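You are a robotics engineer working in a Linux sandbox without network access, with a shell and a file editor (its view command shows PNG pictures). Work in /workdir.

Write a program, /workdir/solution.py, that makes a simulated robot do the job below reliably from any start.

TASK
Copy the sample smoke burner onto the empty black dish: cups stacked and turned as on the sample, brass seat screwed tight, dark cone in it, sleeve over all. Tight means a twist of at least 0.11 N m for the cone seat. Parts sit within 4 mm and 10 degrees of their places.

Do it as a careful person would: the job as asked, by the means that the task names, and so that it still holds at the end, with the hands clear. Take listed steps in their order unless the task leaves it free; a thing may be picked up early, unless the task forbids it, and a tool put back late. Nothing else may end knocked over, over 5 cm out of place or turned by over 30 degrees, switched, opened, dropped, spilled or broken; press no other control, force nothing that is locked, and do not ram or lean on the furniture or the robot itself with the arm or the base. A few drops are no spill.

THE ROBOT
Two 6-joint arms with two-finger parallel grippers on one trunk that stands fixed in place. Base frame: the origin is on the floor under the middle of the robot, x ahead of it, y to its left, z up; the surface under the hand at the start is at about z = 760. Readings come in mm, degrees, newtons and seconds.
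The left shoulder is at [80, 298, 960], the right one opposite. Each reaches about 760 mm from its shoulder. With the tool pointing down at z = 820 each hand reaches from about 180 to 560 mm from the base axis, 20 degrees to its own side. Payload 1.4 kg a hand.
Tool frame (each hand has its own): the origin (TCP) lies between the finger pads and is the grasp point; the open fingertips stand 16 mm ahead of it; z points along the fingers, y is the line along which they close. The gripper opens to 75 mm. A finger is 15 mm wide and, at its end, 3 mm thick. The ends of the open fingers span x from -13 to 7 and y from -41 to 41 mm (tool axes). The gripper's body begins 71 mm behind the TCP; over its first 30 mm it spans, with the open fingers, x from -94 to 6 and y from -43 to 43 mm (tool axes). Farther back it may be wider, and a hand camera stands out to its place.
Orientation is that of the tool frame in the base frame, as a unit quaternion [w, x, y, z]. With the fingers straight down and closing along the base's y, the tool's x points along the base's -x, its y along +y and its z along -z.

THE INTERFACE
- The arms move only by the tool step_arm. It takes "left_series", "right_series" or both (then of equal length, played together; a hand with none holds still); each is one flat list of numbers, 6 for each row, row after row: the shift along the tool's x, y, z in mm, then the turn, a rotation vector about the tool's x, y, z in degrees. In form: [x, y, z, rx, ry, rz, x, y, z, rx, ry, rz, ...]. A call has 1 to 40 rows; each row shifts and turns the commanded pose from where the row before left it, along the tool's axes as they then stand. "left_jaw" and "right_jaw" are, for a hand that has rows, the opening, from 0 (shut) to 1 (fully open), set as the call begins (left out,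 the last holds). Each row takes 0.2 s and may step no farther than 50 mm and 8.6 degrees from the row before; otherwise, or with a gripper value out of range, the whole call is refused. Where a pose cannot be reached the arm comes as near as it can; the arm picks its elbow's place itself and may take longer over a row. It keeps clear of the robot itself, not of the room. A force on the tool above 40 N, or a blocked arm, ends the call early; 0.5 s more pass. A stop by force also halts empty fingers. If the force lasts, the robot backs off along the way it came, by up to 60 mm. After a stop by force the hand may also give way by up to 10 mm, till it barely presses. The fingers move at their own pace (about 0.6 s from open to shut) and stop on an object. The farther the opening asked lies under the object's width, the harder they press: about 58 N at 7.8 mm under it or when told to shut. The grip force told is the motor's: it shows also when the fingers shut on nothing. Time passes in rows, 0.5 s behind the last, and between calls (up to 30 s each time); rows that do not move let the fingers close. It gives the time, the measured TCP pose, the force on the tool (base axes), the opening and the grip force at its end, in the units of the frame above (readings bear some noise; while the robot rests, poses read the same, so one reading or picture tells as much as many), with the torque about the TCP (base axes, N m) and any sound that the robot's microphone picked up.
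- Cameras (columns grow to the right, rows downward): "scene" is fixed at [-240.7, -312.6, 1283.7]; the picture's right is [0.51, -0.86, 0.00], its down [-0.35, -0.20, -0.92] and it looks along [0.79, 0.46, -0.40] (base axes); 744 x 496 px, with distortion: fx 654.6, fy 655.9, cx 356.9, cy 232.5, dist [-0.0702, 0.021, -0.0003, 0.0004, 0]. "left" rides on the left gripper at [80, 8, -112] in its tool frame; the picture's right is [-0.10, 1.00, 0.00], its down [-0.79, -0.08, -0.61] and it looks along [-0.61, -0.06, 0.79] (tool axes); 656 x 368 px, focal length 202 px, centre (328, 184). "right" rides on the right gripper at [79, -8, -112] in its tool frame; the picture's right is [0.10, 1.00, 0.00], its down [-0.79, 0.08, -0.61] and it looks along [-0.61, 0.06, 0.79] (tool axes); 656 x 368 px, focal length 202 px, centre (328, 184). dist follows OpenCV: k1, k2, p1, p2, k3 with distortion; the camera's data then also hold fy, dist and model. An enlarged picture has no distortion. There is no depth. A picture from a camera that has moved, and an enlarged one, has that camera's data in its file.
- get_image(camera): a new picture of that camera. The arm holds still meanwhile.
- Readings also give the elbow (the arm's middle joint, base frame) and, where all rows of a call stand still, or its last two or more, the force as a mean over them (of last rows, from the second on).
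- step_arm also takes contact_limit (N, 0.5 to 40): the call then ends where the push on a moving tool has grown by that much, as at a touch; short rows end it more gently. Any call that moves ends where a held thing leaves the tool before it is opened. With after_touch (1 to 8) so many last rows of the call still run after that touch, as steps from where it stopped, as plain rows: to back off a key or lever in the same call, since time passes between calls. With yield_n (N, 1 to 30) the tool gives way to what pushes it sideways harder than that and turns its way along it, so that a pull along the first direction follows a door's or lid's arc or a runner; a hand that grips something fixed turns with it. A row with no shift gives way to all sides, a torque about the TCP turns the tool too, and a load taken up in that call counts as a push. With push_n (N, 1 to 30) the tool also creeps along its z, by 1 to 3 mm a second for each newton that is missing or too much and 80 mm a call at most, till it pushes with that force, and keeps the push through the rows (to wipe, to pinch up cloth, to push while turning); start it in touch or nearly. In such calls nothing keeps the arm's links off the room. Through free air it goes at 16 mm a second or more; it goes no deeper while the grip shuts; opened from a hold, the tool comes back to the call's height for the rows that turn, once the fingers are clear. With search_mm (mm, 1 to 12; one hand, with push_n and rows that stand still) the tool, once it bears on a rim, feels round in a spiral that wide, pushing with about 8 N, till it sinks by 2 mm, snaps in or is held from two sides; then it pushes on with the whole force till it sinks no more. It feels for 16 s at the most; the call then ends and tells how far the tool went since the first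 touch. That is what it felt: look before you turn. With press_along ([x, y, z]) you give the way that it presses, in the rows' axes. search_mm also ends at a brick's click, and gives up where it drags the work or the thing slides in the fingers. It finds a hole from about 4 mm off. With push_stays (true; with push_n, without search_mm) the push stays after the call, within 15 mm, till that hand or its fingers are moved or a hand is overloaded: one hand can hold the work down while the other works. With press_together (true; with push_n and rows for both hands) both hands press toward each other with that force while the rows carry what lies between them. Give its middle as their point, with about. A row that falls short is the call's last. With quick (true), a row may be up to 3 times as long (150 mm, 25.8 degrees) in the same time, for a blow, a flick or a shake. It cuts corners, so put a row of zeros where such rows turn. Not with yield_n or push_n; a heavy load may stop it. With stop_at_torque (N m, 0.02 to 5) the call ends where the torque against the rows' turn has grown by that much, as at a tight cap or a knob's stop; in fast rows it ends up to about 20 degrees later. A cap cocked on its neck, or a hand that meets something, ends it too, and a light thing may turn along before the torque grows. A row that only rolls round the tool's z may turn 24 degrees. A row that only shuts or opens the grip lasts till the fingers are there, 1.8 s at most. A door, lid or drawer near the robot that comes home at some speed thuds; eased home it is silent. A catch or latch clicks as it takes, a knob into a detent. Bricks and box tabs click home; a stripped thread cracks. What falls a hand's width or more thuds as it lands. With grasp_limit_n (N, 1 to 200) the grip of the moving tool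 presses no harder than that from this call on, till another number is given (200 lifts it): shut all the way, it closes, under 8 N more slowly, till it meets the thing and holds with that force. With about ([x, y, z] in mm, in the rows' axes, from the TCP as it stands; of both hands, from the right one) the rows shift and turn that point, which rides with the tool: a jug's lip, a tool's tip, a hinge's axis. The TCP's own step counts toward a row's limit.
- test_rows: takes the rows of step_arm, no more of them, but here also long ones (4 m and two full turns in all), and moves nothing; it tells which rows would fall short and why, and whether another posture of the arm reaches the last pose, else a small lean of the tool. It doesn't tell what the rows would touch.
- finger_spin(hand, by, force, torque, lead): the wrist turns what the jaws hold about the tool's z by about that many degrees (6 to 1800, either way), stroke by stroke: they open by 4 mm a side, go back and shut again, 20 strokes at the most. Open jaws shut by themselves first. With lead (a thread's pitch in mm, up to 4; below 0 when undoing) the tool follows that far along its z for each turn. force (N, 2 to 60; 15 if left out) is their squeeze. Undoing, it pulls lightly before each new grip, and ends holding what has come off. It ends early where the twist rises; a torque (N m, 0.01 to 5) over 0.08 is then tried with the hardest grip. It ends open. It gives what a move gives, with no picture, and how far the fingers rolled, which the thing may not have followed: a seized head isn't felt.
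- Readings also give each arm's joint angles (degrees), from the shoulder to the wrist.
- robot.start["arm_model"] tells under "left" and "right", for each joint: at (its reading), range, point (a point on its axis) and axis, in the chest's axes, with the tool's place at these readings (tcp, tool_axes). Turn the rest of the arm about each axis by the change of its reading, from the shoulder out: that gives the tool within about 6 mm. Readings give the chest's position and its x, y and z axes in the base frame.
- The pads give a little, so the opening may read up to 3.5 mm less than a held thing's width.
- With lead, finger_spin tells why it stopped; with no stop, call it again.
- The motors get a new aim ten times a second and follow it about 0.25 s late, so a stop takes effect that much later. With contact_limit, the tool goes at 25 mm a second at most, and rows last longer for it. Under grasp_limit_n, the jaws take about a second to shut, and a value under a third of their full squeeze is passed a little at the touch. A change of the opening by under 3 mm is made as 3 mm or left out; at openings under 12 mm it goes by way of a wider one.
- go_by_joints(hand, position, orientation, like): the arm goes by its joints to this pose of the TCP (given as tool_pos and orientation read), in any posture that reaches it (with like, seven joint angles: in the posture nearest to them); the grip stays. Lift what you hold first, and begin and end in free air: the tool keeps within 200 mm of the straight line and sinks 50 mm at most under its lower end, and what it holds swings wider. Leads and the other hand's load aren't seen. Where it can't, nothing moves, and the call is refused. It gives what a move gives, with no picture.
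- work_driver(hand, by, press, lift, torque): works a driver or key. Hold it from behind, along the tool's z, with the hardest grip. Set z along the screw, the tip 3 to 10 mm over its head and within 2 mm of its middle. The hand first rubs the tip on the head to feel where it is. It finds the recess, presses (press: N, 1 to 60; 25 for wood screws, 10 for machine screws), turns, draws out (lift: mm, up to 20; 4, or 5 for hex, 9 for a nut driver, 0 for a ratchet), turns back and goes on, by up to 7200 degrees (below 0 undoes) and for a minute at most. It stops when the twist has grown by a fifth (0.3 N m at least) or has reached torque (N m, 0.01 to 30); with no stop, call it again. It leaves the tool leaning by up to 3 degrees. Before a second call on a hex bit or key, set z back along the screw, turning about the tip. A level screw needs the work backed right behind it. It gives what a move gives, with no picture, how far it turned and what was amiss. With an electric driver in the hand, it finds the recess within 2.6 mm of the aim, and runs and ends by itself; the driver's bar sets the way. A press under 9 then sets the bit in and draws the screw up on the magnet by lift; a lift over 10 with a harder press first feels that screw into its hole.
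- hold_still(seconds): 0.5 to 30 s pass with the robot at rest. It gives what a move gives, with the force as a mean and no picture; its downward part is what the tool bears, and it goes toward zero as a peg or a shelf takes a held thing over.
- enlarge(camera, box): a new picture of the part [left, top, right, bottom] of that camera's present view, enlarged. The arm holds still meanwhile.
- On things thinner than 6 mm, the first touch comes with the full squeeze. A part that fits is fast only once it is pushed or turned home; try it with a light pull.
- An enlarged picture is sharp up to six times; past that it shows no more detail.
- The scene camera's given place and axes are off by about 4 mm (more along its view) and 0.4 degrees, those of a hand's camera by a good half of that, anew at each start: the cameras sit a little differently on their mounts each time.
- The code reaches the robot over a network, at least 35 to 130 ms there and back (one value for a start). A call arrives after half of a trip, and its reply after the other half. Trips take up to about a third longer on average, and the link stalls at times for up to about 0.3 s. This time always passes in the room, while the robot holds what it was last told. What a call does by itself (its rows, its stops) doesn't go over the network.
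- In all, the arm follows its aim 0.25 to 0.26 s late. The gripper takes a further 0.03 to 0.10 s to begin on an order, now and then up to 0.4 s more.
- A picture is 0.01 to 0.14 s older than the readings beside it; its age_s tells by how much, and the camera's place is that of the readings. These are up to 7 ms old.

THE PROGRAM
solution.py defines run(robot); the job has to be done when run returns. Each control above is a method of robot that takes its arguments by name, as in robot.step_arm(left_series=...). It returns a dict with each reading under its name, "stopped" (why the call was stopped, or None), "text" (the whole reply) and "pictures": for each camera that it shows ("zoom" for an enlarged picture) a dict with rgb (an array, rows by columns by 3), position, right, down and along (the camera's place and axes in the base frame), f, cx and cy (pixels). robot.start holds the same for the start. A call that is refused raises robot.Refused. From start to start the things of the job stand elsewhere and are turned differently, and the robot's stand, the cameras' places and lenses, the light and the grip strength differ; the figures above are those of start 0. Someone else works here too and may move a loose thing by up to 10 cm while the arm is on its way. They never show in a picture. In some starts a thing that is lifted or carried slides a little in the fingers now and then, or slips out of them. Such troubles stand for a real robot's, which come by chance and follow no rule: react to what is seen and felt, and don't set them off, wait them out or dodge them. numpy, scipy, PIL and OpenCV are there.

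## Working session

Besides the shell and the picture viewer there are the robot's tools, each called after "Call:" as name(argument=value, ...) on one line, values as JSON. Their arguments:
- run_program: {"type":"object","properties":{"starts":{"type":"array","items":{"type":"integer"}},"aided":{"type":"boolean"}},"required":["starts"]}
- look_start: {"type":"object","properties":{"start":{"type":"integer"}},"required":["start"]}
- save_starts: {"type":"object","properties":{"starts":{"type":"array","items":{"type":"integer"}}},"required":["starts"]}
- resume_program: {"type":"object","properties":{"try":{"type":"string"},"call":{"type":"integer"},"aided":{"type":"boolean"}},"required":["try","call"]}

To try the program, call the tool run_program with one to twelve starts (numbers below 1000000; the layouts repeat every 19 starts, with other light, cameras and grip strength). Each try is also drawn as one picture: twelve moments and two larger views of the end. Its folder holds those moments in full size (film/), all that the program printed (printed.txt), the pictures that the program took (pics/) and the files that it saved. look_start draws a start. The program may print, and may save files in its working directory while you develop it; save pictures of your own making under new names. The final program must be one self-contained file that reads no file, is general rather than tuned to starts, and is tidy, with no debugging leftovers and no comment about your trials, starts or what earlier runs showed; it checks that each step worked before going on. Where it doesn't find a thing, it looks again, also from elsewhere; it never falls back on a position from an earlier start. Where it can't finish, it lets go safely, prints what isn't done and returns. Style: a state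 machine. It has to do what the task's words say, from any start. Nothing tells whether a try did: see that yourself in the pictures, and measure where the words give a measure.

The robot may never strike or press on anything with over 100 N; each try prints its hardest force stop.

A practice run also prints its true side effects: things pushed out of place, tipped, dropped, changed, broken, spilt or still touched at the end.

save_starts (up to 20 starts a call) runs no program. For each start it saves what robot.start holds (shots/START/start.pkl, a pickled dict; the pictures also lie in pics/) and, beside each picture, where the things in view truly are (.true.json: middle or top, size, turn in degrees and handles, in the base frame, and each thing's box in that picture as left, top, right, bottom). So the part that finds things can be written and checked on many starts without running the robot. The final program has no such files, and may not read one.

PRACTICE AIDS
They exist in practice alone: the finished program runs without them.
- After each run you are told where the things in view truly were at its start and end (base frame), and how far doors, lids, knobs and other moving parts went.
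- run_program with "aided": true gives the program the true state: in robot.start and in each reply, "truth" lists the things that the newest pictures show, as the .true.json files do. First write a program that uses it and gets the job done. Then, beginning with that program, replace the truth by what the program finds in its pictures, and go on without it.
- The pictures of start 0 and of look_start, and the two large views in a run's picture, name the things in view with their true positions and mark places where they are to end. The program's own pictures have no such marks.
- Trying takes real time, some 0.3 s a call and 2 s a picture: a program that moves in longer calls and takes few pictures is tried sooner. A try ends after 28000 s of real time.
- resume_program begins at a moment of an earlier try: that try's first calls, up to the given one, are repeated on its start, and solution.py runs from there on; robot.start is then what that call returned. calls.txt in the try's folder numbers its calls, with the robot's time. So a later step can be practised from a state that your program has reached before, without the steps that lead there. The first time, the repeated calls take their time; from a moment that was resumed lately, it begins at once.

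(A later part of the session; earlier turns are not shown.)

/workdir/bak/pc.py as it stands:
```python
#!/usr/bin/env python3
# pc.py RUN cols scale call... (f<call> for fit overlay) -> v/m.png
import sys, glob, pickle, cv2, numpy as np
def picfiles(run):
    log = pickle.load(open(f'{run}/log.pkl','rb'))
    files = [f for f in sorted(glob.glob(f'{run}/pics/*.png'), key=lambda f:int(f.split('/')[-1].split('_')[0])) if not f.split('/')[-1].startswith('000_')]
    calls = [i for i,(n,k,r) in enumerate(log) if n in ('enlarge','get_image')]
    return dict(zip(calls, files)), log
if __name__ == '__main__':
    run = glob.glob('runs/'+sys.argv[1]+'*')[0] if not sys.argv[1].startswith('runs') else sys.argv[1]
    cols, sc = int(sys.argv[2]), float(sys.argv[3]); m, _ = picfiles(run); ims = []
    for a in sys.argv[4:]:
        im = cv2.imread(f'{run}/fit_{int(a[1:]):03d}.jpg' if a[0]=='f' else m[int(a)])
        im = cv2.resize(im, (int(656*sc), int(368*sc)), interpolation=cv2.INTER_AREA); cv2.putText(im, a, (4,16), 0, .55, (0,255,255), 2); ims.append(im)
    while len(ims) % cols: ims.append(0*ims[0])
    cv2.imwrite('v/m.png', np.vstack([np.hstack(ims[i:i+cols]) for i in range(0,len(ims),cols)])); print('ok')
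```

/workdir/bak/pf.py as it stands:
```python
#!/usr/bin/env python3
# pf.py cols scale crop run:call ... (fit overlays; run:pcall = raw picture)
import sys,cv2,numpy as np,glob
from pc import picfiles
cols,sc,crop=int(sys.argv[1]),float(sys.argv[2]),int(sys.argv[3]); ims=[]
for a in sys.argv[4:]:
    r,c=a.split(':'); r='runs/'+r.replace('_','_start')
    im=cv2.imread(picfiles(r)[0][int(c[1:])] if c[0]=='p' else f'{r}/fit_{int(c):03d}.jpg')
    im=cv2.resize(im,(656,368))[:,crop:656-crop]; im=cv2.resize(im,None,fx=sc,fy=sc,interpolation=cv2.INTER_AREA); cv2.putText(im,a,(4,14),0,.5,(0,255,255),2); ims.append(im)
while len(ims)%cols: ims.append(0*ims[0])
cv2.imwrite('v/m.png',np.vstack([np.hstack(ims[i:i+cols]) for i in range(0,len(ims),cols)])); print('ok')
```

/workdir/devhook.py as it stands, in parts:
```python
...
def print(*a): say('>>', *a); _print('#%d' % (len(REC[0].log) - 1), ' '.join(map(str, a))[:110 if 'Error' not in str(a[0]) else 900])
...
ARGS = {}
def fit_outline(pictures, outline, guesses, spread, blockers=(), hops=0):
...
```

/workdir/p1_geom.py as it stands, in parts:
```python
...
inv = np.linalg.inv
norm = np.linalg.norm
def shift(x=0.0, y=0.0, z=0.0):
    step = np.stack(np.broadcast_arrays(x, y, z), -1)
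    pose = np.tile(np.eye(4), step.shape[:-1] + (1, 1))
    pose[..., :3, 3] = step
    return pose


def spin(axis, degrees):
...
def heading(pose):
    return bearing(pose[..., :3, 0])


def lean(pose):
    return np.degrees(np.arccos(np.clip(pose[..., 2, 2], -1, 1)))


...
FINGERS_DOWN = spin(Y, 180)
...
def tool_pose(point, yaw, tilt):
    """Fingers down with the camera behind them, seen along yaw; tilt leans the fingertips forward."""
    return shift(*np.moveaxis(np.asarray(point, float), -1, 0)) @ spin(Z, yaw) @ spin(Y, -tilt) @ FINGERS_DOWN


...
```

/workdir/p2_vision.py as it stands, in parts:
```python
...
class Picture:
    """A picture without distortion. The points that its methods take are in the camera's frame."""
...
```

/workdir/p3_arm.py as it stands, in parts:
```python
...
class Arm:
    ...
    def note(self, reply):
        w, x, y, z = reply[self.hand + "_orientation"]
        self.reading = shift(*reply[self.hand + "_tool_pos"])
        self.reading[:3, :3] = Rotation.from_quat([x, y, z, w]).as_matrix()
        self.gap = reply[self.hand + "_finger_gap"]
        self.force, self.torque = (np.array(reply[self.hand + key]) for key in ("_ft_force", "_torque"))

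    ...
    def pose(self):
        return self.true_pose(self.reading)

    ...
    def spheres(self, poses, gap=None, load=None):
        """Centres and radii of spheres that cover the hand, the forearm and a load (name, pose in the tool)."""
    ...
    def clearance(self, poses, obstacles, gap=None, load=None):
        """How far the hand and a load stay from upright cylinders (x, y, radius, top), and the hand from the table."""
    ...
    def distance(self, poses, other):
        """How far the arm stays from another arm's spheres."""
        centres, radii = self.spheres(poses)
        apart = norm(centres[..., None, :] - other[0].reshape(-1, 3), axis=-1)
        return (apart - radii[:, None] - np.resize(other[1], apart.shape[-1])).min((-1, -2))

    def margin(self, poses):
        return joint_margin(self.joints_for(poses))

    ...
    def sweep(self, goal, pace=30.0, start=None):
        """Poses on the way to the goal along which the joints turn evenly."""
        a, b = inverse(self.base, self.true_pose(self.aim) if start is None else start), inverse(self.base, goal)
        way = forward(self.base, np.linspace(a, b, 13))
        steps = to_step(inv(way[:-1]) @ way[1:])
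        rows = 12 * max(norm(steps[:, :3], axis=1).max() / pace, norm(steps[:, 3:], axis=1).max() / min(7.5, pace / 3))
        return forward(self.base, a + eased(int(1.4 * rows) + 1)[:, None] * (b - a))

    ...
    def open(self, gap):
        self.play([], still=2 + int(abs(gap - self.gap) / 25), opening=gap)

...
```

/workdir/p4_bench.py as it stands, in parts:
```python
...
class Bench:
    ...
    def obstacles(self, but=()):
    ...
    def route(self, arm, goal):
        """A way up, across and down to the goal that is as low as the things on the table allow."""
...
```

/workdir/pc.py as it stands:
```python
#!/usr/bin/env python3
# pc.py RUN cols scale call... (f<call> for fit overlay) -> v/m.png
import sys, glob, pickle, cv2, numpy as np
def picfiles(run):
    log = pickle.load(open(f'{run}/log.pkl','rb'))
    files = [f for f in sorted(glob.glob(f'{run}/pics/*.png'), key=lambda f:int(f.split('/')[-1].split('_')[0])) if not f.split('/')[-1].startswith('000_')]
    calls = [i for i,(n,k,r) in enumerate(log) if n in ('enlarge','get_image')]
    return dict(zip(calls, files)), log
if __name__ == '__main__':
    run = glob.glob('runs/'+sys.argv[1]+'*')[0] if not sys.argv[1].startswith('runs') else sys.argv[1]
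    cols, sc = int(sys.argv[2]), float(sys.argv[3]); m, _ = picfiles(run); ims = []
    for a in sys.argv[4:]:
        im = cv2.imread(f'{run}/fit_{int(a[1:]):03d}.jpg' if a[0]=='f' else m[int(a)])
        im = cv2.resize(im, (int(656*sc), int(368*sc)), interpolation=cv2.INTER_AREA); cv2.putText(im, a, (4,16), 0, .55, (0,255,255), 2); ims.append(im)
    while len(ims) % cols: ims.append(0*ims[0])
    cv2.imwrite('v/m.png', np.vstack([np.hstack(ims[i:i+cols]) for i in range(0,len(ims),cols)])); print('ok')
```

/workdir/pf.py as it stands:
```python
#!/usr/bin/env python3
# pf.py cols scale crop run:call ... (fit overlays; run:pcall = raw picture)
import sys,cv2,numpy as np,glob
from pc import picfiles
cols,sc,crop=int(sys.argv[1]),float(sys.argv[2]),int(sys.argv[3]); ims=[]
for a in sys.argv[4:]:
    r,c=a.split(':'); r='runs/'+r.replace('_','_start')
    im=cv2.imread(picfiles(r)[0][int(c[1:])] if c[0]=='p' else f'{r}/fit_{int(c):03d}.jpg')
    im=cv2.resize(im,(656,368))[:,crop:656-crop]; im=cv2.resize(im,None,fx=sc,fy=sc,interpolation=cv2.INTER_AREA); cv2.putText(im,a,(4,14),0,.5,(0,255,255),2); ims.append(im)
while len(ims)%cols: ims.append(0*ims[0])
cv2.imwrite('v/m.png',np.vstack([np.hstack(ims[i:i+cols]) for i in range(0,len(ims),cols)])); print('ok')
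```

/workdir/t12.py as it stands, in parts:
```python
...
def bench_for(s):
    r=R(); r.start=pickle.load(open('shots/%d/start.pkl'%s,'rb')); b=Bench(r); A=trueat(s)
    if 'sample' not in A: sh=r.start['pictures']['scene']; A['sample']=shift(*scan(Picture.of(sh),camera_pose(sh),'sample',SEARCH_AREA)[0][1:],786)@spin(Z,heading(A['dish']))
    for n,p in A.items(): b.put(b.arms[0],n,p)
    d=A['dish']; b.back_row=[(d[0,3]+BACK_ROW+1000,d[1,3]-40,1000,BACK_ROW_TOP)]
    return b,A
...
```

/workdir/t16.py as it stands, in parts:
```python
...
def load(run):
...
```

```bash
cd /workdir && cat p2_vision.py
```

```text
# ---------------------------------------------------------------------------------------------------
# Outlines: short pieces of a thing's edges (pairs of points), as seen from an eye in the thing's frame
# ---------------------------------------------------------------------------------------------------

CORNERS = np.array([[1, 1], [-1, 1], [-1, -1], [1, -1]])


def ring(radius, z, count, x=0.0):
    angle = np.linspace(0, 2 * np.pi, count, endpoint=False)[:, None] + [0, 0.01]
    return np.stack([x + radius * np.cos(angle), radius * np.sin(angle), z + 0 * angle], -1)


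def line(a, b, count):
    share = ((np.arange(count) + 0.5) / count)[:, None] + [0, 0.01]
    return np.asarray(a, float) + share[..., None] * np.subtract(b, a)


def facing(pieces, eye, least=0.15):
    """The pieces of a ring on the side towards the eye, or with least below 0 on the other side."""
    out, view = pieces[:, 0, :2], eye[:2] - pieces[:, 0, :2]
    share = (out * view).sum(1) / (norm(out, axis=1) * norm(view, axis=1))
    return pieces[share > least] if least > 0 else pieces[share < least]


def flanks(eye, r0, z0, r1, z1, count):
    """The two sides of a round body."""
    half = np.arccos(np.clip((r0 + (r1 - r0) * (eye[2] - z0) / (z1 - z0)) / norm(eye[:2]), -1, 1))
    angles = np.arctan2(eye[1], eye[0]) + np.array([-half, half])
    return np.concatenate([line([r0 * np.cos(a), r0 * np.sin(a), z0], [r1 * np.cos(a), r1 * np.sin(a), z1], count)
                           for a in angles])


def square_sides(half, z, count):
    return [line([*half * (0.9 * a + 0.1 * b), z], [*half * (0.1 * a + 0.9 * b), z], count)
            for a, b in zip(CORNERS, np.roll(CORNERS, -1, 0))]


def hidden_by(points, eye, radius, z0, z1):
    """Which points a cylinder around the z axis hides from the eye."""
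    view = eye - points
    a, b = (view[:, :2] ** 2).sum(1) + 1e-9, (points[:, :2] * view[:, :2]).sum(1)
    root = np.sqrt(np.maximum(b * b - a * ((points[:, :2] ** 2).sum(1) - radius ** 2), 0))
    enter, leave = np.maximum((-b - root) / a, 1e-3), np.minimum((-b + root) / a, 1)
    heights = points[:, 2] + np.stack([enter, leave]) * view[:, 2]
    return (leave > enter) & (heights.max(0) > z0) & (heights.min(0) < z1)


def unless_behind(pieces, eye, radius, z0, z1):
    return pieces[~hidden_by(pieces[:, 0], eye, radius, z0, z1)]


def dish_outline(eye):
    rings = [ring(DISH_RADIUS, DISH_HEIGHT, 60), ring(DISH_INNER, DISH_HEIGHT, 60), ring(BOSS_RADIUS, BOSS_TOP, 16)]
    parts = [unless_behind(np.concatenate(rings), eye, 6.5, 0, POST_TOP)]
    parts += [line([*POST_HALF * c, BOSS_TOP + 5], [*POST_HALF * c, POST_SHOULDER - 1], 20)
              for c in CORNERS if (c * eye[:2]).max() > POST_HALF]
    for side in square_sides(POST_HALF, POST_SHOULDER, 5):
        if side[2, 0, :2] @ eye[:2] > 0.3 * POST_HALF * norm(eye[:2]):
            parts.append(side)
    parts += [flanks(eye, STUD_RADIUS, 89, STUD_RADIUS, 97, 6), facing(ring(1.9, POST_TOP, 12), eye, -0.5)]
    return np.concatenate(parts)


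def cup_outline(eye):
    return np.concatenate([ring(HUB_RADIUS, HUB_HEIGHT, 44), *square_sides(HOLE_HALF, HUB_HEIGHT, 7),
                           flanks(eye, HUB_RADIUS + 0.5, 14, HUB_RADIUS + 0.05, 23, 5)])


def seat_outline(eye):
    return np.concatenate([ring(SEAT_RADIUS, SEAT_HEIGHT, 53), facing(ring(SEAT_INNER, SEAT_HEIGHT, 41), eye, -0.01),
                           facing(ring(SEAT_INNER, SEAT_FLOOR, 31), eye, -0.5),
                           facing(ring(SEAT_RADIUS, SEAT_NECK, 37), eye),
                           flanks(eye, SEAT_RADIUS + 0.2, SEAT_NECK, SEAT_RADIUS + 0.2, SEAT_HEIGHT - 1, 5)])


def round_body(profile, count, x=0.0):
    """Points on a round body, given by pairs of radius and height."""
    return np.concatenate([ring(radius, z, count, x)[:, 0] for radius, z in profile])


def silhouette(points, eye, count):
    """The outline of the convex body around the points."""
    axis = points.mean(0) - eye
    across = np.cross(axis, [0, 0, 1]) / norm(axis[:2])
    flat = (points - eye) @ np.array([across, np.cross(axis / norm(axis), across)]).T
    flat = flat * (axis @ axis / ((points - eye) @ axis))[:, None]
    hull = cv2.convexHull(flat.astype(np.float32), returnPoints=False)[:, 0]
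    hull = np.r_[hull, hull[0]]
    way = np.r_[0, np.cumsum(norm(np.diff(flat[hull], axis=0), axis=1))]
    stations = (np.arange(count)[:, None] + [0.5, 0.6]) * way[-1] / count
    return np.stack([np.interp(stations, way, points[hull, k]) for k in (X, Y, Z)], -1)


def cone_outline(eye):
    return silhouette(round_body(CONE_PROFILE, 48), eye, 60)


def sleeve_rim(foot):
    return [ring(SLEEVE_RADIUS, foot + z, 60) for z in (SLEEVE_HEIGHT, SLEEVE_HEIGHT - SLEEVE_BAND)]


def sleeve_outline(eye):
    foot = [ring(SLEEVE_RADIUS, z, 40) for z in (0, SLEEVE_BAND)]
    return np.concatenate([*sleeve_rim(0), *foot, flanks(eye, SLEEVE_RADIUS, 20, SLEEVE_RADIUS, SLEEVE_HEIGHT - 10, 10)])


def sample_outline(eye):
    dish = [facing(ring(radius, DISH_HEIGHT, 60), eye) for radius in (DISH_RADIUS, DISH_INNER)]
    return np.concatenate([*sleeve_rim(DISH_FLOOR), *dish])


def finger_outline(gap):
    one = np.concatenate([line([5.8, 2.45, 14], [5.7, 5.75, -4], 10), line([5.85, 7.55, -14], [5.75, 18.6, -40], 10),
                          line([-5.5, -0.7, 12], [-45.65, 1.9, -30], 16), line([5.4, 0.3, 14], [5.4, 2.2, 14], 3)])
    one = one + [0, gap / 2, 0]
    return np.concatenate([one, one * [1, -1, 1]])


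def gripper_hulls(gap):
    """Convex bodies, in the tool's frame, that cover what the hand's own camera sees of the gripper."""
    finger = np.array([[7, -1, 15], [7, 3.5, 15], [-6, -1.5, 15], [-75, 1, -60], [7, 1, -60], [7, 28, -55]])
    finger = finger + [0, gap / 2, 0]
    wide = max(46, gap / 2 + 34)
    return [finger, finger * [1, -1, 1], np.array(list(itertools.product((-94, 7), (-wide, wide), (-140, -56))))]


def solids(name):
    """Cylinders (x, radius, bottom, top) that cover a thing."""
    if name in LEAVES:
        offset, radius = LEAVES[name]
        return [(0, HUB_RADIUS + 0.5, 0, HUB_HEIGHT), (offset, radius + 1.5, 0, LEAF_HEIGHT)]
    return {"seat": [(0, SEAT_RADIUS + 0.5, 0, SEAT_HEIGHT)],
            "cone": [(0, CONE_RADIUS, 0, 15), (0, 6.5, 15, CONE_HEIGHT)],
            "sleeve": [(0, SLEEVE_RADIUS, 0, SLEEVE_HEIGHT)],
            "dish": [(0, DISH_RADIUS, 0, DISH_HEIGHT), (0, BOSS_RADIUS, 0, BOSS_TOP), (0, 6, 0, POST_TOP)],
            "sample": [(0, DISH_RADIUS + 3, -PLINTH_HEIGHT, DISH_HEIGHT),
                       (0, SLEEVE_RADIUS, 0, DISH_FLOOR + SLEEVE_HEIGHT)]}[name]


OUTLINES = {"dish": dish_outline, "seat": seat_outline, "cone": cone_outline, "sleeve": sleeve_outline,
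            "sample": sample_outline,
            **{name: cup_outline for name in LEAVES}}


# ---------------------------------------------------------------------------------------------------
# Pictures, and fitting outlines to them
# ---------------------------------------------------------------------------------------------------

def camera_pose(shot):
    pose = shift(*shot["position"])
    pose[:3, :3] = Rotation.from_matrix(np.stack([shot["right"], shot["down"], shot["along"]], 1)).as_matrix()
    return pose


class Picture:
    """A picture without distortion. The points that its methods take are in the camera's frame."""

    def __init__(self, rgb, focal, centre, covered=None):
        self.rgb, self.focal, self.centre = rgb, float(focal), np.asarray(centre, float)
        self.covered = np.zeros(rgb.shape[:2], np.uint8) if covered is None else covered
        self.tensor = None

    @classmethod
    def of(cls, shot):
        rgb, focal, centre = np.ascontiguousarray(shot["rgb"]), shot["f"], (shot["cx"] - 0.5, shot["cy"] - 0.5)
        if "dist" in shot:
            given, even = (np.array([[focal, 0, centre[0]], [0, fy, centre[1]], [0, 0, 1]])
                           for fy in (shot.get("fy", focal), focal))
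            rgb = cv2.undistort(rgb, given, np.asarray(shot["dist"], float), None, even)
        return cls(rgb, focal, centre)

    def shrunk(self, factor):
        if factor > 0.8:
            return self
        rgb, covered = (cv2.resize(image, None, fx=factor, fy=factor, interpolation=cv2.INTER_AREA)
                        for image in (self.rgb, self.covered))
        return Picture(rgb, self.focal * factor, (self.centre + 0.5) * factor - 0.5, covered)

    def project(self, points):
        return self.centre + self.focal * points[..., :2] / np.maximum(points[..., 2:], 1.0)

    def ray(self, pixel):
        return np.r_[(pixel - self.centre) / self.focal, 1.0]

    def cover(self, corners):
        cv2.fillConvexPoly(self.covered, cv2.convexHull(self.project(corners).round().astype(np.int32)), 255)

    @staticmethod
    def sample(image, pixels, outside=0):
        flat = pixels.reshape(-1, 2).astype(np.float32)
        rows = np.resize(flat, (len(flat) // 1000 + 1, 1000, 2))
        values = cv2.remap(image, rows, None, cv2.INTER_LINEAR, borderValue=outside)
        return values.reshape(-1, *image.shape[2:])[:len(flat)].reshape(pixels.shape[:-1] + image.shape[2:])

    def shows(self, pixels):
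        return self.sample(self.covered, pixels, 255) < 64

    def contrast(self, pixels, normals):
        """How steeply the colour changes along the normals, and not across them."""
        if self.tensor is None:
            image = cv2.GaussianBlur(16 * np.sqrt(self.rgb.astype(np.float32) + 8), (0, 0), 0.9)
            gx, gy = (cv2.Sobel(image, cv2.CV_32F, *order, scale=1 / 8) for order in ((1, 0), (0, 1)))
            self.tensor = np.dstack([(gx * gx - gy * gy).sum(2), 2 * (gx * gy).sum(2)])
            self.tensor[self.covered > 0] = 0
        tensor = self.sample(self.tensor, pixels)
        a, b = normals[:, :1], normals[:, 1:]
        return np.sqrt(np.maximum(tensor[..., 0] * (a * a - b * b) + tensor[..., 1] * 2 * a * b, 0))

    def trace(self, pieces):
        """The pixels and normals of an outline's pieces."""
        ends = self.project(pieces)
        along = ends[:, 1] - ends[:, 0]
        return ends[:, 0], along[:, ::-1] * [-1, 1] / (norm(along, axis=1)[:, None] + 1e-12)

    def edge_offsets(self, pixels, normals, reach):
        """How far along its normal the nearest clear edge lies from each pixel, and how clear it is."""
        steps = np.arange(-reach - 1, reach + 1.01, 0.5)
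        strength = self.contrast(pixels[:, None] + steps[:, None] * normals[:, None], normals)
        inner = strength[:, 2:-2]
        peaks = (inner >= strength[:, 1:-3]) & (inner > strength[:, 3:-1]) & (inner > 1.2)
        merit = peaks * inner / (inner + 6) * np.exp(-(steps[2:-2] / reach) ** 2)
        best, rows = merit.argmax(1) + 2, np.arange(len(pixels))
        before, peak, after = (strength[rows, best + k] for k in (-2, 0, 2))
        fine = np.clip((after - before) / (2 * np.maximum(2 * peak - before - after, 1e-3)), -0.6, 0.6)
        return steps[best] + fine, peaks.any(1) * peak / (peak + 3)


@dataclass
class Fit:
    pose: np.ndarray      # of the thing, in the camera's frame
    support: float        # the share of its visible outline that lies on edges
    count: int            # how many pieces of the outline were visible
    covariance: np.ndarray


def concealed(points, blockers):
    """Which points, in the camera's frame, lie behind one of the cylinders (pose, radius, bottom, top)."""
    hidden = np.zeros(len(points), bool)
    for place, radius, z0, z1 in blockers:
        back = inv(place)
        hidden |= hidden_by(carry(back, points), back[:3, 3], radius, z0, z1)
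    return hidden


def visible_pieces(outline, pose, blockers):
    pieces = carry(pose, outline(inv(pose)[:3, 3]))
    return pieces[~concealed(pieces[:, 0], blockers)]


def refine(pictures, outline, pose, prior, spread, blockers, reaches):
    """Pulls the outline onto the edges of pictures from one place; spread is the prior's, per step axis."""
    stiffness = np.diag(1 / np.square(np.asarray(spread, float)))
    for reach in reaches:
        pieces = visible_pieces(outline, pose, blockers)
        slopes, misses, weights = [], [], []
        for picture in pictures:
            shown = pieces[picture.shows(picture.project(pieces[:, 0]))]
            pixels, normals = picture.trace(shown)
            miss, weight = picture.edge_offsets(pixels, normals, reach)
            points = shown[:, 0]
            pull = np.c_[normals, -(normals * points[:, :2]).sum(1) / points[:, 2]] * picture.focal / points[:, 2:]
            pull, local = pull @ pose[:3, :3], carry(inv(pose), points)
            slopes.append(np.c_[pull, np.radians(np.cross(local, pull))])
            misses.append(miss)
            weights.append(weight)
        slope, miss, weight = (np.concatenate(part) for part in (slopes, misses, weights))
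        step = np.zeros(6)
        for _ in range(4):
            trust = weight / (1 + ((miss - slope @ step) / (0.3 * reach)) ** 2) ** 2 / 0.8 ** 2
            normal = slope.T @ (trust[:, None] * slope) + stiffness
            step = np.linalg.solve(normal, slope.T @ (trust * miss) - stiffness @ to_step(inv(prior) @ pose))
        pose = pose @ from_step(step)
    agrees = (np.abs(miss - slope @ step) < 1.0) * np.minimum(weight / 0.5, 1)
    return Fit(pose, agrees.sum() / max(len(agrees), 20), len(agrees), inv(normal))


def best_shifts(picture, pieces, reach, count):
    """The shifts (pixels) under which the outline best matches the edges, each with its score."""
    pixels, normals = picture.trace(pieces[::max(1, len(pieces) // 90)])
    steps = np.arange(-np.ceil(reach), np.ceil(reach) + 0.5)
    grid = np.stack(np.meshgrid(steps, steps), -1)
    strength = picture.contrast(pixels[:, None] + grid.reshape(-1, 2), normals)
    score = (strength / (strength + 6)).mean(0).reshape(grid.shape[:2]).astype(np.float32)
    peaks = np.argwhere(score >= cv2.dilate(score, np.ones((5, 5))))
    return sorted(((score[i, j], grid[i, j]) for i, j in peaks), key=lambda peak: -peak[0])[:count]


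def fit_outline(pictures, outline, guesses, spread, blockers=(), hops=0):
    """Finds the thing near one of the guessed poses. The first picture shows the most of it.

    An outline can catch on a neighbouring edge; hops are fresh starts from around the best fit so far."""
    first = pictures[0]
    extent = np.ptp(first.project(carry(guesses[0], outline(inv(guesses[0])[:3, 3])[:, 0])), axis=0).max()
    small = first.shrunk((150 if extent * guesses[0][2, 3] / first.focal > 80 else 60) / extent)
    starts = []
    for guess in guesses:
        pieces = visible_pieces(outline, guess, blockers)
        if len(pieces) < 10:
            continue
        reach = np.clip(2.5 * spread[0] * small.focal / guess[2, 3], 3, 60)
        middle = pieces[:, 0].mean(0)
        for score, moved in best_shifts(small, pieces, reach, 3):
            ray = small.ray(small.project(middle) + moved)
            swing = np.degrees(np.cross(middle / norm(middle), ray / norm(ray)))
            starts.append((score, from_step(np.r_[0, 0, 0, swing]) @ guess, guess))
    fits = [(refine(pictures, outline, guesses[0], guesses[0], spread, blockers, (3, 2, 2, 2)), guesses[0])]
    for _, pose, guess in sorted(starts, key=lambda start: -start[0])[:3 + len(guesses) // 2]:
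        pose = refine([small], outline, pose, guess, spread, blockers, (4, 3, 2, 2)).pose
        fits.append((refine(pictures, outline, pose, guess, spread, blockers, (4, 3, 2, 2, 2)), guess))
    best, guess = max(fits, key=lambda pair: pair[0].support)
    scatter = [0.7 * spread[2], 1.5, 1.5, 1.5, 0.4 * spread[3], 0.4 * spread[4], 0]
    for farther, *step in np.random.default_rng(0).normal(size=(hops, 7)) * scatter:
        if 0.35 < best.support < 0.88:
            pose = shift(*farther * best.pose[:3, 3] / norm(best.pose[:3, 3])) @ best.pose @ from_step(step)
            best = max(best, refine(pictures, outline, pose, guess, spread, blockers, (5, 4, 3, 2, 2)),
                       key=lambda fit: fit.support)
    return best
```

```bash
cd /workdir && python3 pf.py 3 0.8 0 024_9:599 024_9:600 024_9:609 024_9:626 024_9:631 024_9:632 024_9:508 024_9:509 024_9:510
```

```text
ok
```

View /workdir/v/m.png

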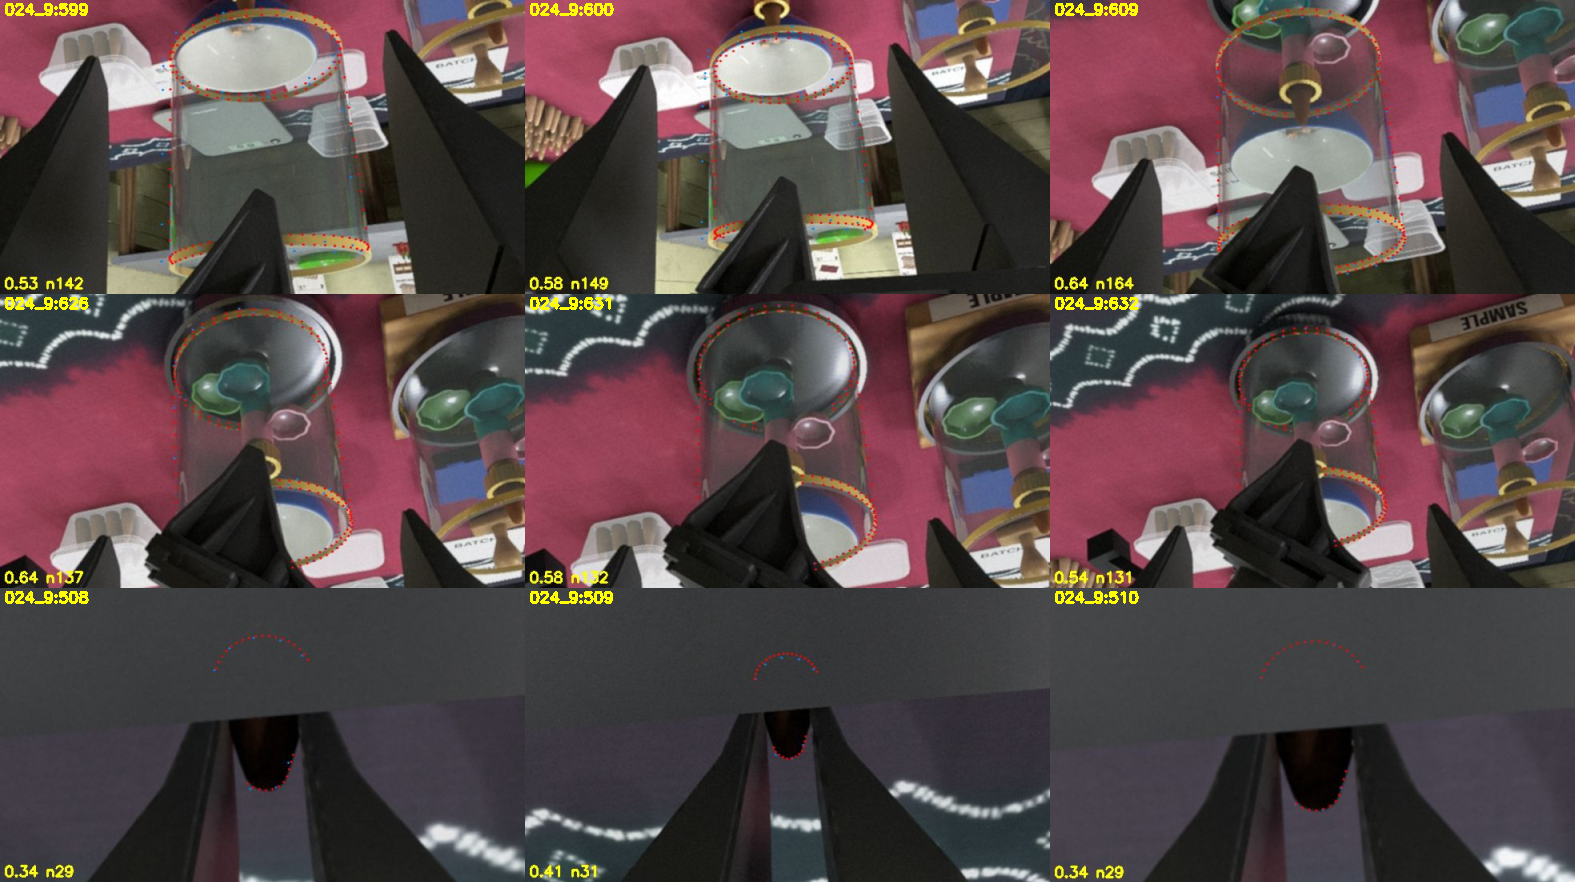

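```bash
cd /workdir && cat p5_plan.py && cat t12.py | head -50 && cat pc.py res.py
```

```text
# ---------------------------------------------------------------------------------------------------
# Choosing grips
# ---------------------------------------------------------------------------------------------------

YAWS = np.arange(0.0, 360.0, 10.0)
SNUG = 4.0  # for a fallen part the fingers open less by this much


@dataclass(frozen=True)
class Handling:
    width: float     # between the pads
    opening: float
    force: float
    height: float    # of the pads above the thing's foot
    hover: float     # how far above the grip the fingers are still clear of the thing
    entry: float     # how far above the table its foot passes on the way to its place
    tilts: tuple = (0, 12, 20, 28, 36, 43)


HANDLING = {"seat": Handling(28.5, 44, 30, 13, 14, POST_TOP + 5),
            "cone": Handling(11, 30, 8, 17, 22, STACK_TOP + SEAT_HEIGHT + 5),
            "sleeve": Handling(5, 26, 58, SLEEVE_HEIGHT - 22, 38, STACK_TOP + SEAT_FLOOR + CONE_HEIGHT + 12,
                               (20, 28, 36, 44, 52)),
            **{name: Handling(21.5, 36, 25, 20.5, 14, POST_TOP + 5) for name in LEAVES}}


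def grip(height, yaw, tilt):
    """The tool's pose, in a thing's frame, with the pads on the thing's axis."""
    return spin(Z, yaw) @ shift(z=height) @ tool_pose(np.zeros(3), 0, tilt) @ shift(z=-PAD)


def grips(name):
    """The ways to hold a thing (kinds by yaws), and how much each is liked."""
    handling = HANDLING[name]
    tilts = np.array(handling.tilts, float)[:, None]
    if name == "sleeve":
        pinches = [spin(Z, YAWS) @ shift(9, side * (SLEEVE_RADIUS - SLEEVE_WALL)) @ grip(handling.height, 0, tilts)
                   for side in (1, -1)]
        return np.concatenate(pinches), np.tile(-0.4 * (tilts - 20), (2, len(YAWS)))
    beside_leaf = (np.abs(wrap(YAWS, 180)) < 25) * (name in LEAVES)
    return grip(handling.height - 3.5 * beside_leaf, YAWS, tilts), 3.0 * beside_leaf - 0.3 * np.abs(tilts - 20)


def room_to_leaf(name, place, poses):
    """How far the fingers stay from a cup's leaf while they come straight down to the poses and shut."""
    handling, (x, radius, z0, z1), rooms = HANDLING[name], solids(name)[1], []
    for gap, height in (handling.width, 0), *((handling.opening - SNUG, z) for z in range(0, 41, 8)):
        hand = body_spheres(gap)
        centres = carry(inv(place) @ shift(z=height) @ poses, hand[:, :3]) - [x, 0, (z0 + z1) / 2]
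        apart = np.maximum([norm(centres[..., :2], axis=-1) - radius, np.abs(centres[..., 2]) - (z1 - z0) / 2], 0)
        rooms.append((np.hypot(*apart) - hand[:, 3]).min(1))
    return np.min(rooms, 0)


def worth(value, least, enough):
    return np.minimum(value, enough) - (100 + 5 * (least - value)) * (value < least)


def through_stroke(merits, turn):
    """For each yaw, the least merit on a clockwise stroke that starts there."""
    return np.min([np.roll(merits, steps, -1) for steps in range(int(turn / YAWS[1]) + 1)], 0)


class Planner:
    """Rates tool poses by the room that they leave the joints and the hand; below 0 they cannot be used."""

    def __init__(self, bench):
        self.bench = bench
        self.least_room = 4.0

    def merits(self, arm, name, poses, rise, but, load=None, more=(), wider=6.0):
        way = np.array([shift(z=share * rise) @ poses for share in (0, 0.5, 1)])
        joints, obstacles = arm.joints_for(way), [*self.bench.obstacles((name, *but)), *more]
        room = arm.clearance(way, obstacles, HANDLING[name].opening + wider, load).min(0)
        spots = poses[..., :2, 3]
        awkward = (100 * (spots[..., 1] * arm.side < -240) + 0.03 * np.abs(joints[0, ..., 5])
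                   + 0.01 * norm(spots - arm.base[:2], axis=-1))
        return 25 + worth(joint_margin(joints).min(0), 3, 15) + worth(room, self.least_room, 18) - awkward

    def taking(self, arm, name, place):
        poses, liking = grips(name)
        rise = HANDLING[name].entry if name == "sleeve" else HANDLING[name].hover + 30
        blind = behind_stand(place @ poses @ arm.mount, place[:3, 3])
        return self.merits(arm, name, place @ poses, rise, ()) + liking - 6 * blind

    def putting(self, arm, name, poses, target):
        rise = HANDLING[name].entry + 12 - target[2, 3]
        merits = self.merits(arm, name, self.bench.place("dish") @ target @ poses, rise, ("dish", *self.bench.built))
        return through_stroke(merits, 60) if name == "seat" else merits

    def direct(self, name, places, target):
        """For each place, the best (merit, arm, grip) with which one hand takes the thing from there to the target."""
        poses, best = grips(name)[0], [(-np.inf, None, None)] * len(places)
        for arm in self.bench.arms:
            putting = self.putting(arm, name, poses, target)
            putting = putting if name in LEAVES else putting.max(-1, keepdims=True)
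            for index, place in enumerate(places):
                taking = self.taking(arm, name, place)
                merits = 0.8 * np.minimum(taking, putting) + 0.2 * np.maximum(taking, putting)
                if merits.max() > best[index][0]:
                    best[index] = (merits.max(), arm, poses.reshape(-1, 4, 4)[merits.argmax()])
        return best

    def choose_grip(self, name, target):
        """A grip that reaches the target if there is one, else one with which the thing can be set down elsewhere."""
        place = self.bench.place(name)
        merit, arm, pose = self.direct(name, [place], target)[0]
        if merit < 0:
            merits = np.array([self.taking(arm, name, place) for arm in self.bench.arms])
            hand, *index = np.unravel_index(merits.argmax(), merits.shape)
            merit, arm, pose = merits.max(), self.bench.arms[hand], grips(name)[0][tuple(index)]
        return (arm, pose) if merit > 0 else (None, None)

    def choose_righting(self, name, place):
        """The arm and the grip for a fallen part that come nearest to a grip with which it can stand on its foot."""
        handling, bench = HANDLING[name], self.bench
        heights = [13, handling.height, 24, 27] if name in LEAVES else [11.5]
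        heights, yaws, tilts = (a.ravel() for a in np.meshgrid(heights, YAWS, range(-180, 180, 3)))
        poses, hand = place @ grip(heights, yaws, tilts), body_spheres(handling.opening - SNUG)
        costs = (0.8 * np.abs(tilts - tilts.clip(-30, 40)) + 20 * np.abs(poses[:, 2, 1])
                 + 2 * np.maximum(heights - handling.height, 0))
        from_above = (np.abs(poses[:, 2, 1]) < 0.3) & (poses[:, 2, 2] < -0.6)
        poses, costs = poses[from_above], costs[from_above]
        lowest = (carry(poses, hand[:, :3])[..., 2] - hand[:, 3])[:, hand[:, 2] > 0].min(1)
        poses = shift(z=np.clip(bench.floor_at(place[:3, 3]) - lowest, 0, 5)) @ poses
        merits = np.array([self.merits(arm, name, poses, 50, ("dish",), None, bench.hollow_dish(), -SNUG)
                           for arm in bench.arms])
        if name in LEAVES:
            merits += worth(room_to_leaf(name, place, poses), self.least_room - 4, 3)
        if merits.max() < 0:
            self.least_room = 1.0
            raise Setback(f"no hand can get at the fallen {name}")
        hand, index = np.unravel_index(np.where(merits < 0, -np.inf, merits - costs).argmax(), merits.shape)
        return bench.arms[hand], inv(place) @ poses[index]

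    def choose_turn(self, arm, target):
        """The target, turned to suit the hand if the held thing is round, or None if the hand cannot get there."""
        turns = spin(Z, [0.0] if arm.load in LEAVES else YAWS)
        merits = self.putting(arm, arm.load, turns @ inv(arm.held), target)
        return target @ turns[merits.argmax()] if merits.max() > 0 else None

    def choose_spot(self, arm, target):
        """A free place for the held thing, as upright as the grip allows, from which it can best go to the target."""
        name, (x, y) = arm.load, self.bench.place("dish")[:2, 3]
        nearest = -100 if name == "sleeve" else -130
        spots = [(x + dx, y + dy) for dx in range(nearest, -20, 35) for dy in range(-210, 211, 35)]
        spots += [tuple(self.bench.lost[name][:2, 3])] * (name in self.bench.lost)
        for slant in sorted(range(-150, 151, 5), key=abs) if name != "sleeve" else [0]:
            tipped = inv(arm.held) @ spin(Y, slant) @ arm.held
            tipped[:3, 3] = 0
            tipped[2, 3] = -underside(name, tipped) if slant else 0
            if lean(tipped @ inv(arm.held)) > 110:
                places = shift(*np.transpose(spots), TABLE)[:, None] @ spin(Z, YAWS[::2]) @ tipped
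                merits = self.merits(arm, name, places @ inv(arm.held), 40, (), arm.cargo)
                if merits.max() > 0:
                    break
        else:
            raise Setback(f"there is no free place for the {name}")
        if abs(slant) > 25:  # it may fall over again, and then a hand has to come at it from its top
            points, top = places[..., :3, 3] * [1, 1, 0] + [0, 0, TABLE + 20], bearing(places[..., :3, 2])
            again = [self.merits(other, name, tool_pose(points, top + turn, tilt), 50, ())
                     for other in self.bench.arms for turn, tilt in ((180, 44), (0, -32))]
            merits += np.clip(np.max(again, 0), 0, None) * (merits > 0)
        usable = np.argwhere(merits > 0)
        if name not in LEAVES:
            usable = [(spot, turn) for spot, turn in usable if turn == merits[spot].argmax()]
        usable = sorted(map(tuple, usable), key=lambda index: -merits[index])[:120]
        onward = self.direct(name, [upright(places[index]) for index in usable], target)
        return places[max(zip(usable, onward), key=lambda pair: merits[pair[0]] + pair[1][0])[0]]

    def room_to_turn(self, arm):
        """How far the hand can turn the held seat clockwise from where it is."""
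        turns = np.arange(0.0, 151.0, 10.0)
        seat = upright(arm.load_pose)
        usable = self.merits(arm, "seat", seat @ spin(Z, -turns) @ inv(seat) @ arm.pose, 10, ("dish", *self.bench.built)) > 0
        return max(40.0, turns[np.cumprod(usable).sum() - 1] * usable[0])

    def choose_stroke(self):
        """The arm, tilt, starting yaw and turn of the best stroke for screwing the seat."""
        seat, poses = shift(*self.bench.place("seat")[:3, 3]), grips("seat")
        options = []
        for arm in self.bench.arms:
            merits = self.merits(arm, "seat", seat @ poses[0], 20, ("dish", *self.bench.built)) + poses[1]
            for turn in (40, 60, 80, 100, 120):
                least = through_stroke(merits, turn)
                kind, yaw = np.unravel_index(least.argmax(), least.shape)
                options.append((least.max() + 0.25 * turn, arm, HANDLING["seat"].tilts[kind], YAWS[yaw], turn))
        merit, *stroke = max(options, key=lambda option: option[0])
        if merit < 30:
            raise Setback("no hand has room to turn the seat")
        return stroke


from lib import *
for f in ('p4_bench.py','p5_plan.py'): exec(open(f).read())
import time
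class R: pass
def bench_for(s):
    r=R(); r.start=pickle.load(open('shots/%d/start.pkl'%s,'rb')); b=Bench(r); A=trueat(s)
    if 'sample' not in A: sh=r.start['pictures']['scene']; A['sample']=shift(*scan(Picture.of(sh),camera_pose(sh),'sample',SEARCH_AREA)[0][1:],786)@spin(Z,heading(A['dish']))
    for n,p in A.items(): b.put(b.arms[0],n,p)
    d=A['dish']; b.back_row=[(d[0,3]+BACK_ROW+1000,d[1,3]-40,1000,BACK_ROW_TOP)]
    return b,A
if __name__=='__main__':
  for s in range(19):
    b,A=bench_for(s); P=Planner(b); out='%2d'%s; t=time.time()
    for n,tg in (('green cup',shift(z=18)),('teal cup',shift(z=42)@spin(Z,-90)),('pink cup',shift(z=66)@spin(Z,180)),('seat',shift(z=90)),('cone',shift(z=103)),('sleeve',shift(z=5))):
        m,arm,g=P.direct(n,[b.place(n)],tg)[0]; out+=' | %s %s %3.0f t%2.0f'%(n[:4],arm.hand[0],m,180-lean(g))
        if m<0:
            try:
                arm,g=P.choose_grip(n,tg); arm.load,arm.held=n,inv(g); b.lose(n,b.place(n)); sp=P.choose_spot(arm,tg); arm.load=None; b.put(arm,n,sp)
                m,a2,g=P.direct(n,[sp],tg)[0]; out+=' ->%s%s %.0f'%(arm.hand[0],a2.hand[0],m)
            except Setback as e: out+=' !!'+str(e); arm.load=None
        b.standing.pop(n,None); b.built[n]=tg
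        if n=='seat': a,tl,y,tu=P.choose_stroke(); out+=' [%s t%d %d]'%(a.hand[0],tl,tu)
    print(out,'%.0fs'%(time.time()-t))
#!/usr/bin/env python3
# pc.py RUN cols scale call... (f<call> for fit overlay) -> v/m.png
import sys, glob, pickle, cv2, numpy as np
def picfiles(run):
    log = pickle.load(open(f'{run}/log.pkl','rb'))
    files = [f for f in sorted(glob.glob(f'{run}/pics/*.png'), key=lambda f:int(f.split('/')[-1].split('_')[0])) if not f.split('/')[-1].startswith('000_')]
    calls = [i for i,(n,k,r) in enumerate(log) if n in ('enlarge','get_image')]
    return dict(zip(calls, files)), log
if __name__ == '__main__':
    run = glob.glob('runs/'+sys.argv[1]+'*')[0] if not sys.argv[1].startswith('runs') else sys.argv[1]
    cols, sc = int(sys.argv[2]), float(sys.argv[3]); m, _ = picfiles(run); ims = []
    for a in sys.argv[4:]:
        im = cv2.imread(f'{run}/fit_{int(a[1:]):03d}.jpg' if a[0]=='f' else m[int(a)])
        im = cv2.resize(im, (int(656*sc), int(368*sc)), interpolation=cv2.INTER_AREA); cv2.putText(im, a, (4,16), 0, .55, (0,255,255), 2); ims.append(im)
    while len(ims) % cols: ims.append(0*ims[0])
    cv2.imwrite('v/m.png', np.vstack([np.hstack(ims[i:i+cols]) for i in range(0,len(ims),cols)])); print('ok')
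#!/usr/bin/env python3
# res.py NNN: setbacks per run
import sys,glob,re
for d in sorted(glob.glob(f'runs/{sys.argv[1]}_start*'),key=lambda d:int(d.split('start')[1])):
    t=open(d+'/trace.txt').read(); print(d[5:], re.search(r'real (\d+)',t).group(0), [l.split()[2] for l in t.split('\n') if ' lower ' in l])
```

```bash
cd /workdir && cat lib.py && cat > t35.py <<'E'
from t12 import *
np.set_printoptions(precision=1, suppress=True, linewidth=200)
log=pickle.load(open('runs/024_start9/log.pkl','rb'))
b,A=bench_for(9)
for n in ('green cup','teal cup','pink cup','seat','cone','sleeve'): b.standing.pop(n)
b.built={'green cup':shift(z=18),'teal cup':shift(z=42)@spin(Z,-90),'pink cup':shift(z=66)@spin(Z,180),'seat':shift(z=90),'cone':shift(z=103)}
r=[x for x in log[:637] if x[0]=='step_arm'][-1][2]
for a in b.arms: a.note(r); a.aim=a.reading; print(a.hand,a.pose[:3,3],heading(a.pose@FINGERS_DOWN),180-lean(a.pose), a.margin(a.pose))
L,R_=b.arms; R_.load='sleeve'; R_.held=inv(R_.pose)@shift(383,112,760+156); R_.opening=0; L.opening=75
other=R_.spheres(R_.pose,load=R_.cargo)
print('dist',L.distance(L.pose,other),'clear',L.clearance(L.pose,b.obstacles()))
goal=tool_pose([270,380,1000],10,10)
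way=L.sweep(goal); print(L.distance(way,other), L.clearance(way,b.obstacles()), L.margin(way))
try: w=b.route(L,goal); print(len(w))
except Exception as e: print(e)
E
python3 t35.py
```

```text
import pickle, numpy as np
np.set_printoptions(precision=2, suppress=True, linewidth=170)
for f in ('p1_geom.py','p2_vision.py','p2b_search.py','p2c_fallen.py','p3_arm.py'): exec(open('/workdir/'+f).read())
def rd(r,h):
    w,x,y,z=r[h+'_orientation']; T=shift(*r[h+'_tool_pos']); T[:3,:3]=Rotation.from_quat([x,y,z,w]).as_matrix(); return T
def jac(base,q):
    T=forward(base,q); D=forward(base,q+np.eye(6)*.01)
    return np.c_[(D[:,:3,3]-T[:3,3])/np.radians(.01)/1000, Rotation.from_matrix(D[:,:3,:3]@T[:3,:3].T).as_rotvec()/np.radians(.01)].T
import json,glob
def truth(s):
    d={}
    for f in glob.glob('/workdir/shots/%d/pics/*.true.json'%s):
        j=json.load(open(f)); j=j['things'] if isinstance(j,dict) else j
        for t in j:
            if 'size' in t: d[t['name'],tuple(t['centre'])]=t
    return list(d.values())
NAMES = {'dish': 'burner dish', 'green cup': 'large leaf cup', 'teal cup': 'medium leaf cup', 'pink cup': 'small leaf cup', 'seat': 'cone seat', 'cone': 'backflow cone', 'sleeve': 'wind sleeve', 'sample': 'sample burner'}
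def truepose(t):
    T = shift(*t['centre'][:2], t['foot_top_z'][0]) @ spin(Z, t['yaw'])
    if 'cup' in t['name']: T = T @ shift(-(t['size'][0] / 2 - 11.4))
    if 'sample' in t['name']: T = T @ shift(z=26)
    return T
def trueat(s):
    T={t['name']:t for t in truth(s)}
    return {n:truepose(T[k]) for n,k in NAMES.items() if k in T}
def loadshot(png):
    d=json.load(open(png[:-4]+'.json')); d['rgb']=cv2.imread(png)[:,:,::-1].copy(); return d
left [ 186.5  173.6 1044.7] -16.58205625768101 27.80696537843312 13.19216673430401
right [ 323.1  114.4 1054.5] 71.01852036309653 37.52215829460883 14.639225870142624
dist 51.58036 clear 89.74150848388672
[ 45.7  38.4  29.8  27.6  23.5  34.7  58.4  76.5  94.4 114.2 133.  148.5 159.2] [89.8 90.  90.2 90.5 91.  91.4 92.  92.6 93.4 94.4 95.6 96.7 97.5] [13.3 13.5 13.7 13.9 14.2 14.5 14.8 15.1 15.4 15.6 15.8 16.  16.1]
15
```

```bash
cd /workdir && ls runs | tr '\n' ' '; cat t33.py | head -30; cat > t36.py <<'E'
from lib import *
import sys,time
np.set_printoptions(precision=1, suppress=True, linewidth=200)
for run in sys.argv[1:]:
    try: ARGS=pickle.load(open(f'runs/{run}/args.pkl','rb')); FITS,_=pickle.load(open(f'runs/{run}/fits.pkl','rb'))
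    except Exception as e: print(run,e); continue
    out=[]
    for call,hand,name,ok,sup,col,cam,pose,load in FITS:
        if name!='sleeve' or call not in ARGS or ARGS[call][5]!=0 or call<200: continue
        ims,_,guesses,spread,blockers,hops=ARGS[call]
        pics=[Picture(cv2.imdecode(j,1),f,c,cv2.imdecode(m,0)) for j,f,c,m in ims]
        t=time.time(); f2=fit_outline(pics,sleeve_outline,guesses,spread,blockers,40)
        out.append('%d %.2f>%.2f d%.0f g%.0f'%(call,sup,f2.support,norm((f2.pose-pose)[:3,3]),norm((f2.pose-guesses[0])[:3,3])))
    print(run,' | '.join(out))
E
python3 t36.py 024_start9 017_start{0,1,2,3,4,5,6,7,8,9,10,11,12,13,14,15,16,17,18} 2>&1 | grep -v "No such"
```

```text
002_start12 003_start0 004_start13 005_start0 005_start13 005_start9 006_start0 007_start0 008_start0 009_start0 010_start0 011_start0 011_start1 012_start0 012_start1 013_start1 014_start0 014_start1 014_start2 015_start0 015_start1 015_start2 015_start3 016_start10 016_start11 016_start12 016_start13 016_start14 016_start15 016_start4 016_start5 016_start6 016_start7 016_start8 016_start9 017_start12 017_start16 017_start17 017_start18 017_start4 017_start5 017_start7 017_start9 018_start18 018_start19 018_start20 018_start21 018_start22 018_start24 018_start25 018_start26 018_start4 018_start9 019_start4 020_start20 021_start19 021_start21 021_start22 021_start24 021_start25 021_start26 022_start1 022_start2 022_start3 022_start5 023_start10 023_start11 023_start2 023_start25 023_start6 023_start8 024_start9 from lib import *
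import sys
for run in sorted(glob.glob('runs/0*_*')):
    try: L=pickle.load(open(run+'/log.pkl','rb'))
    except Exception: continue
    last={}; pos={}
    for k,(n,a,r) in enumerate(L):
        prev=dict(pos)
        for h in HANDS:
            if h+'_tool_pos' in r: pos[h]=np.array(r[h+'_tool_pos'])
        if 'clock' in r: clock=r['clock']
        for t in r.get('truth',[]):
            if t['name'] in NAMES.values() and 'centre' in t:
                c=np.array(t['centre'],float)
                if t['name'] in last:
                    k0,c0,p0=last[t['name']]
                    near=min(norm(p-c0) for p in [*pos.values(),*p0.values()])
                    if norm(c-c0)>25 and abs(c[2]-c0[2])<2 and near>45:
                        print(run[5:],t['name'],'calls',k0,k,n,'t %.0f'%clock,'from',c0[:2],'by',(c-c0)[:2],'hands before',[int(norm(p-c0)) for p in p0.values()],'after',[int(norm(p-c0)) for p in pos.values()])
                last[t['name']]=(k,c,dict(pos))
024_start9 599 0.53>0.76 d1 g6 | 600 0.58>0.72 d17 g6 | 602 0.50>0.75 d14 g16 | 603 0.75>0.75 d0 g17 | 606 0.80>0.81 d0 g1 | 609 0.64>0.64 d2 g1 | 612 0.73>0.74 d0 g1 | 617 0.69>0.69 d3 g4 | 619 0.71>0.71 d1 g1 | 626 0.64>0.64 d0 g1 | 628 0.67>0.62 d2 g3 | 631 0.58>0.56 d8 g10 | 632 0.54>0.57 d4 g5
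```

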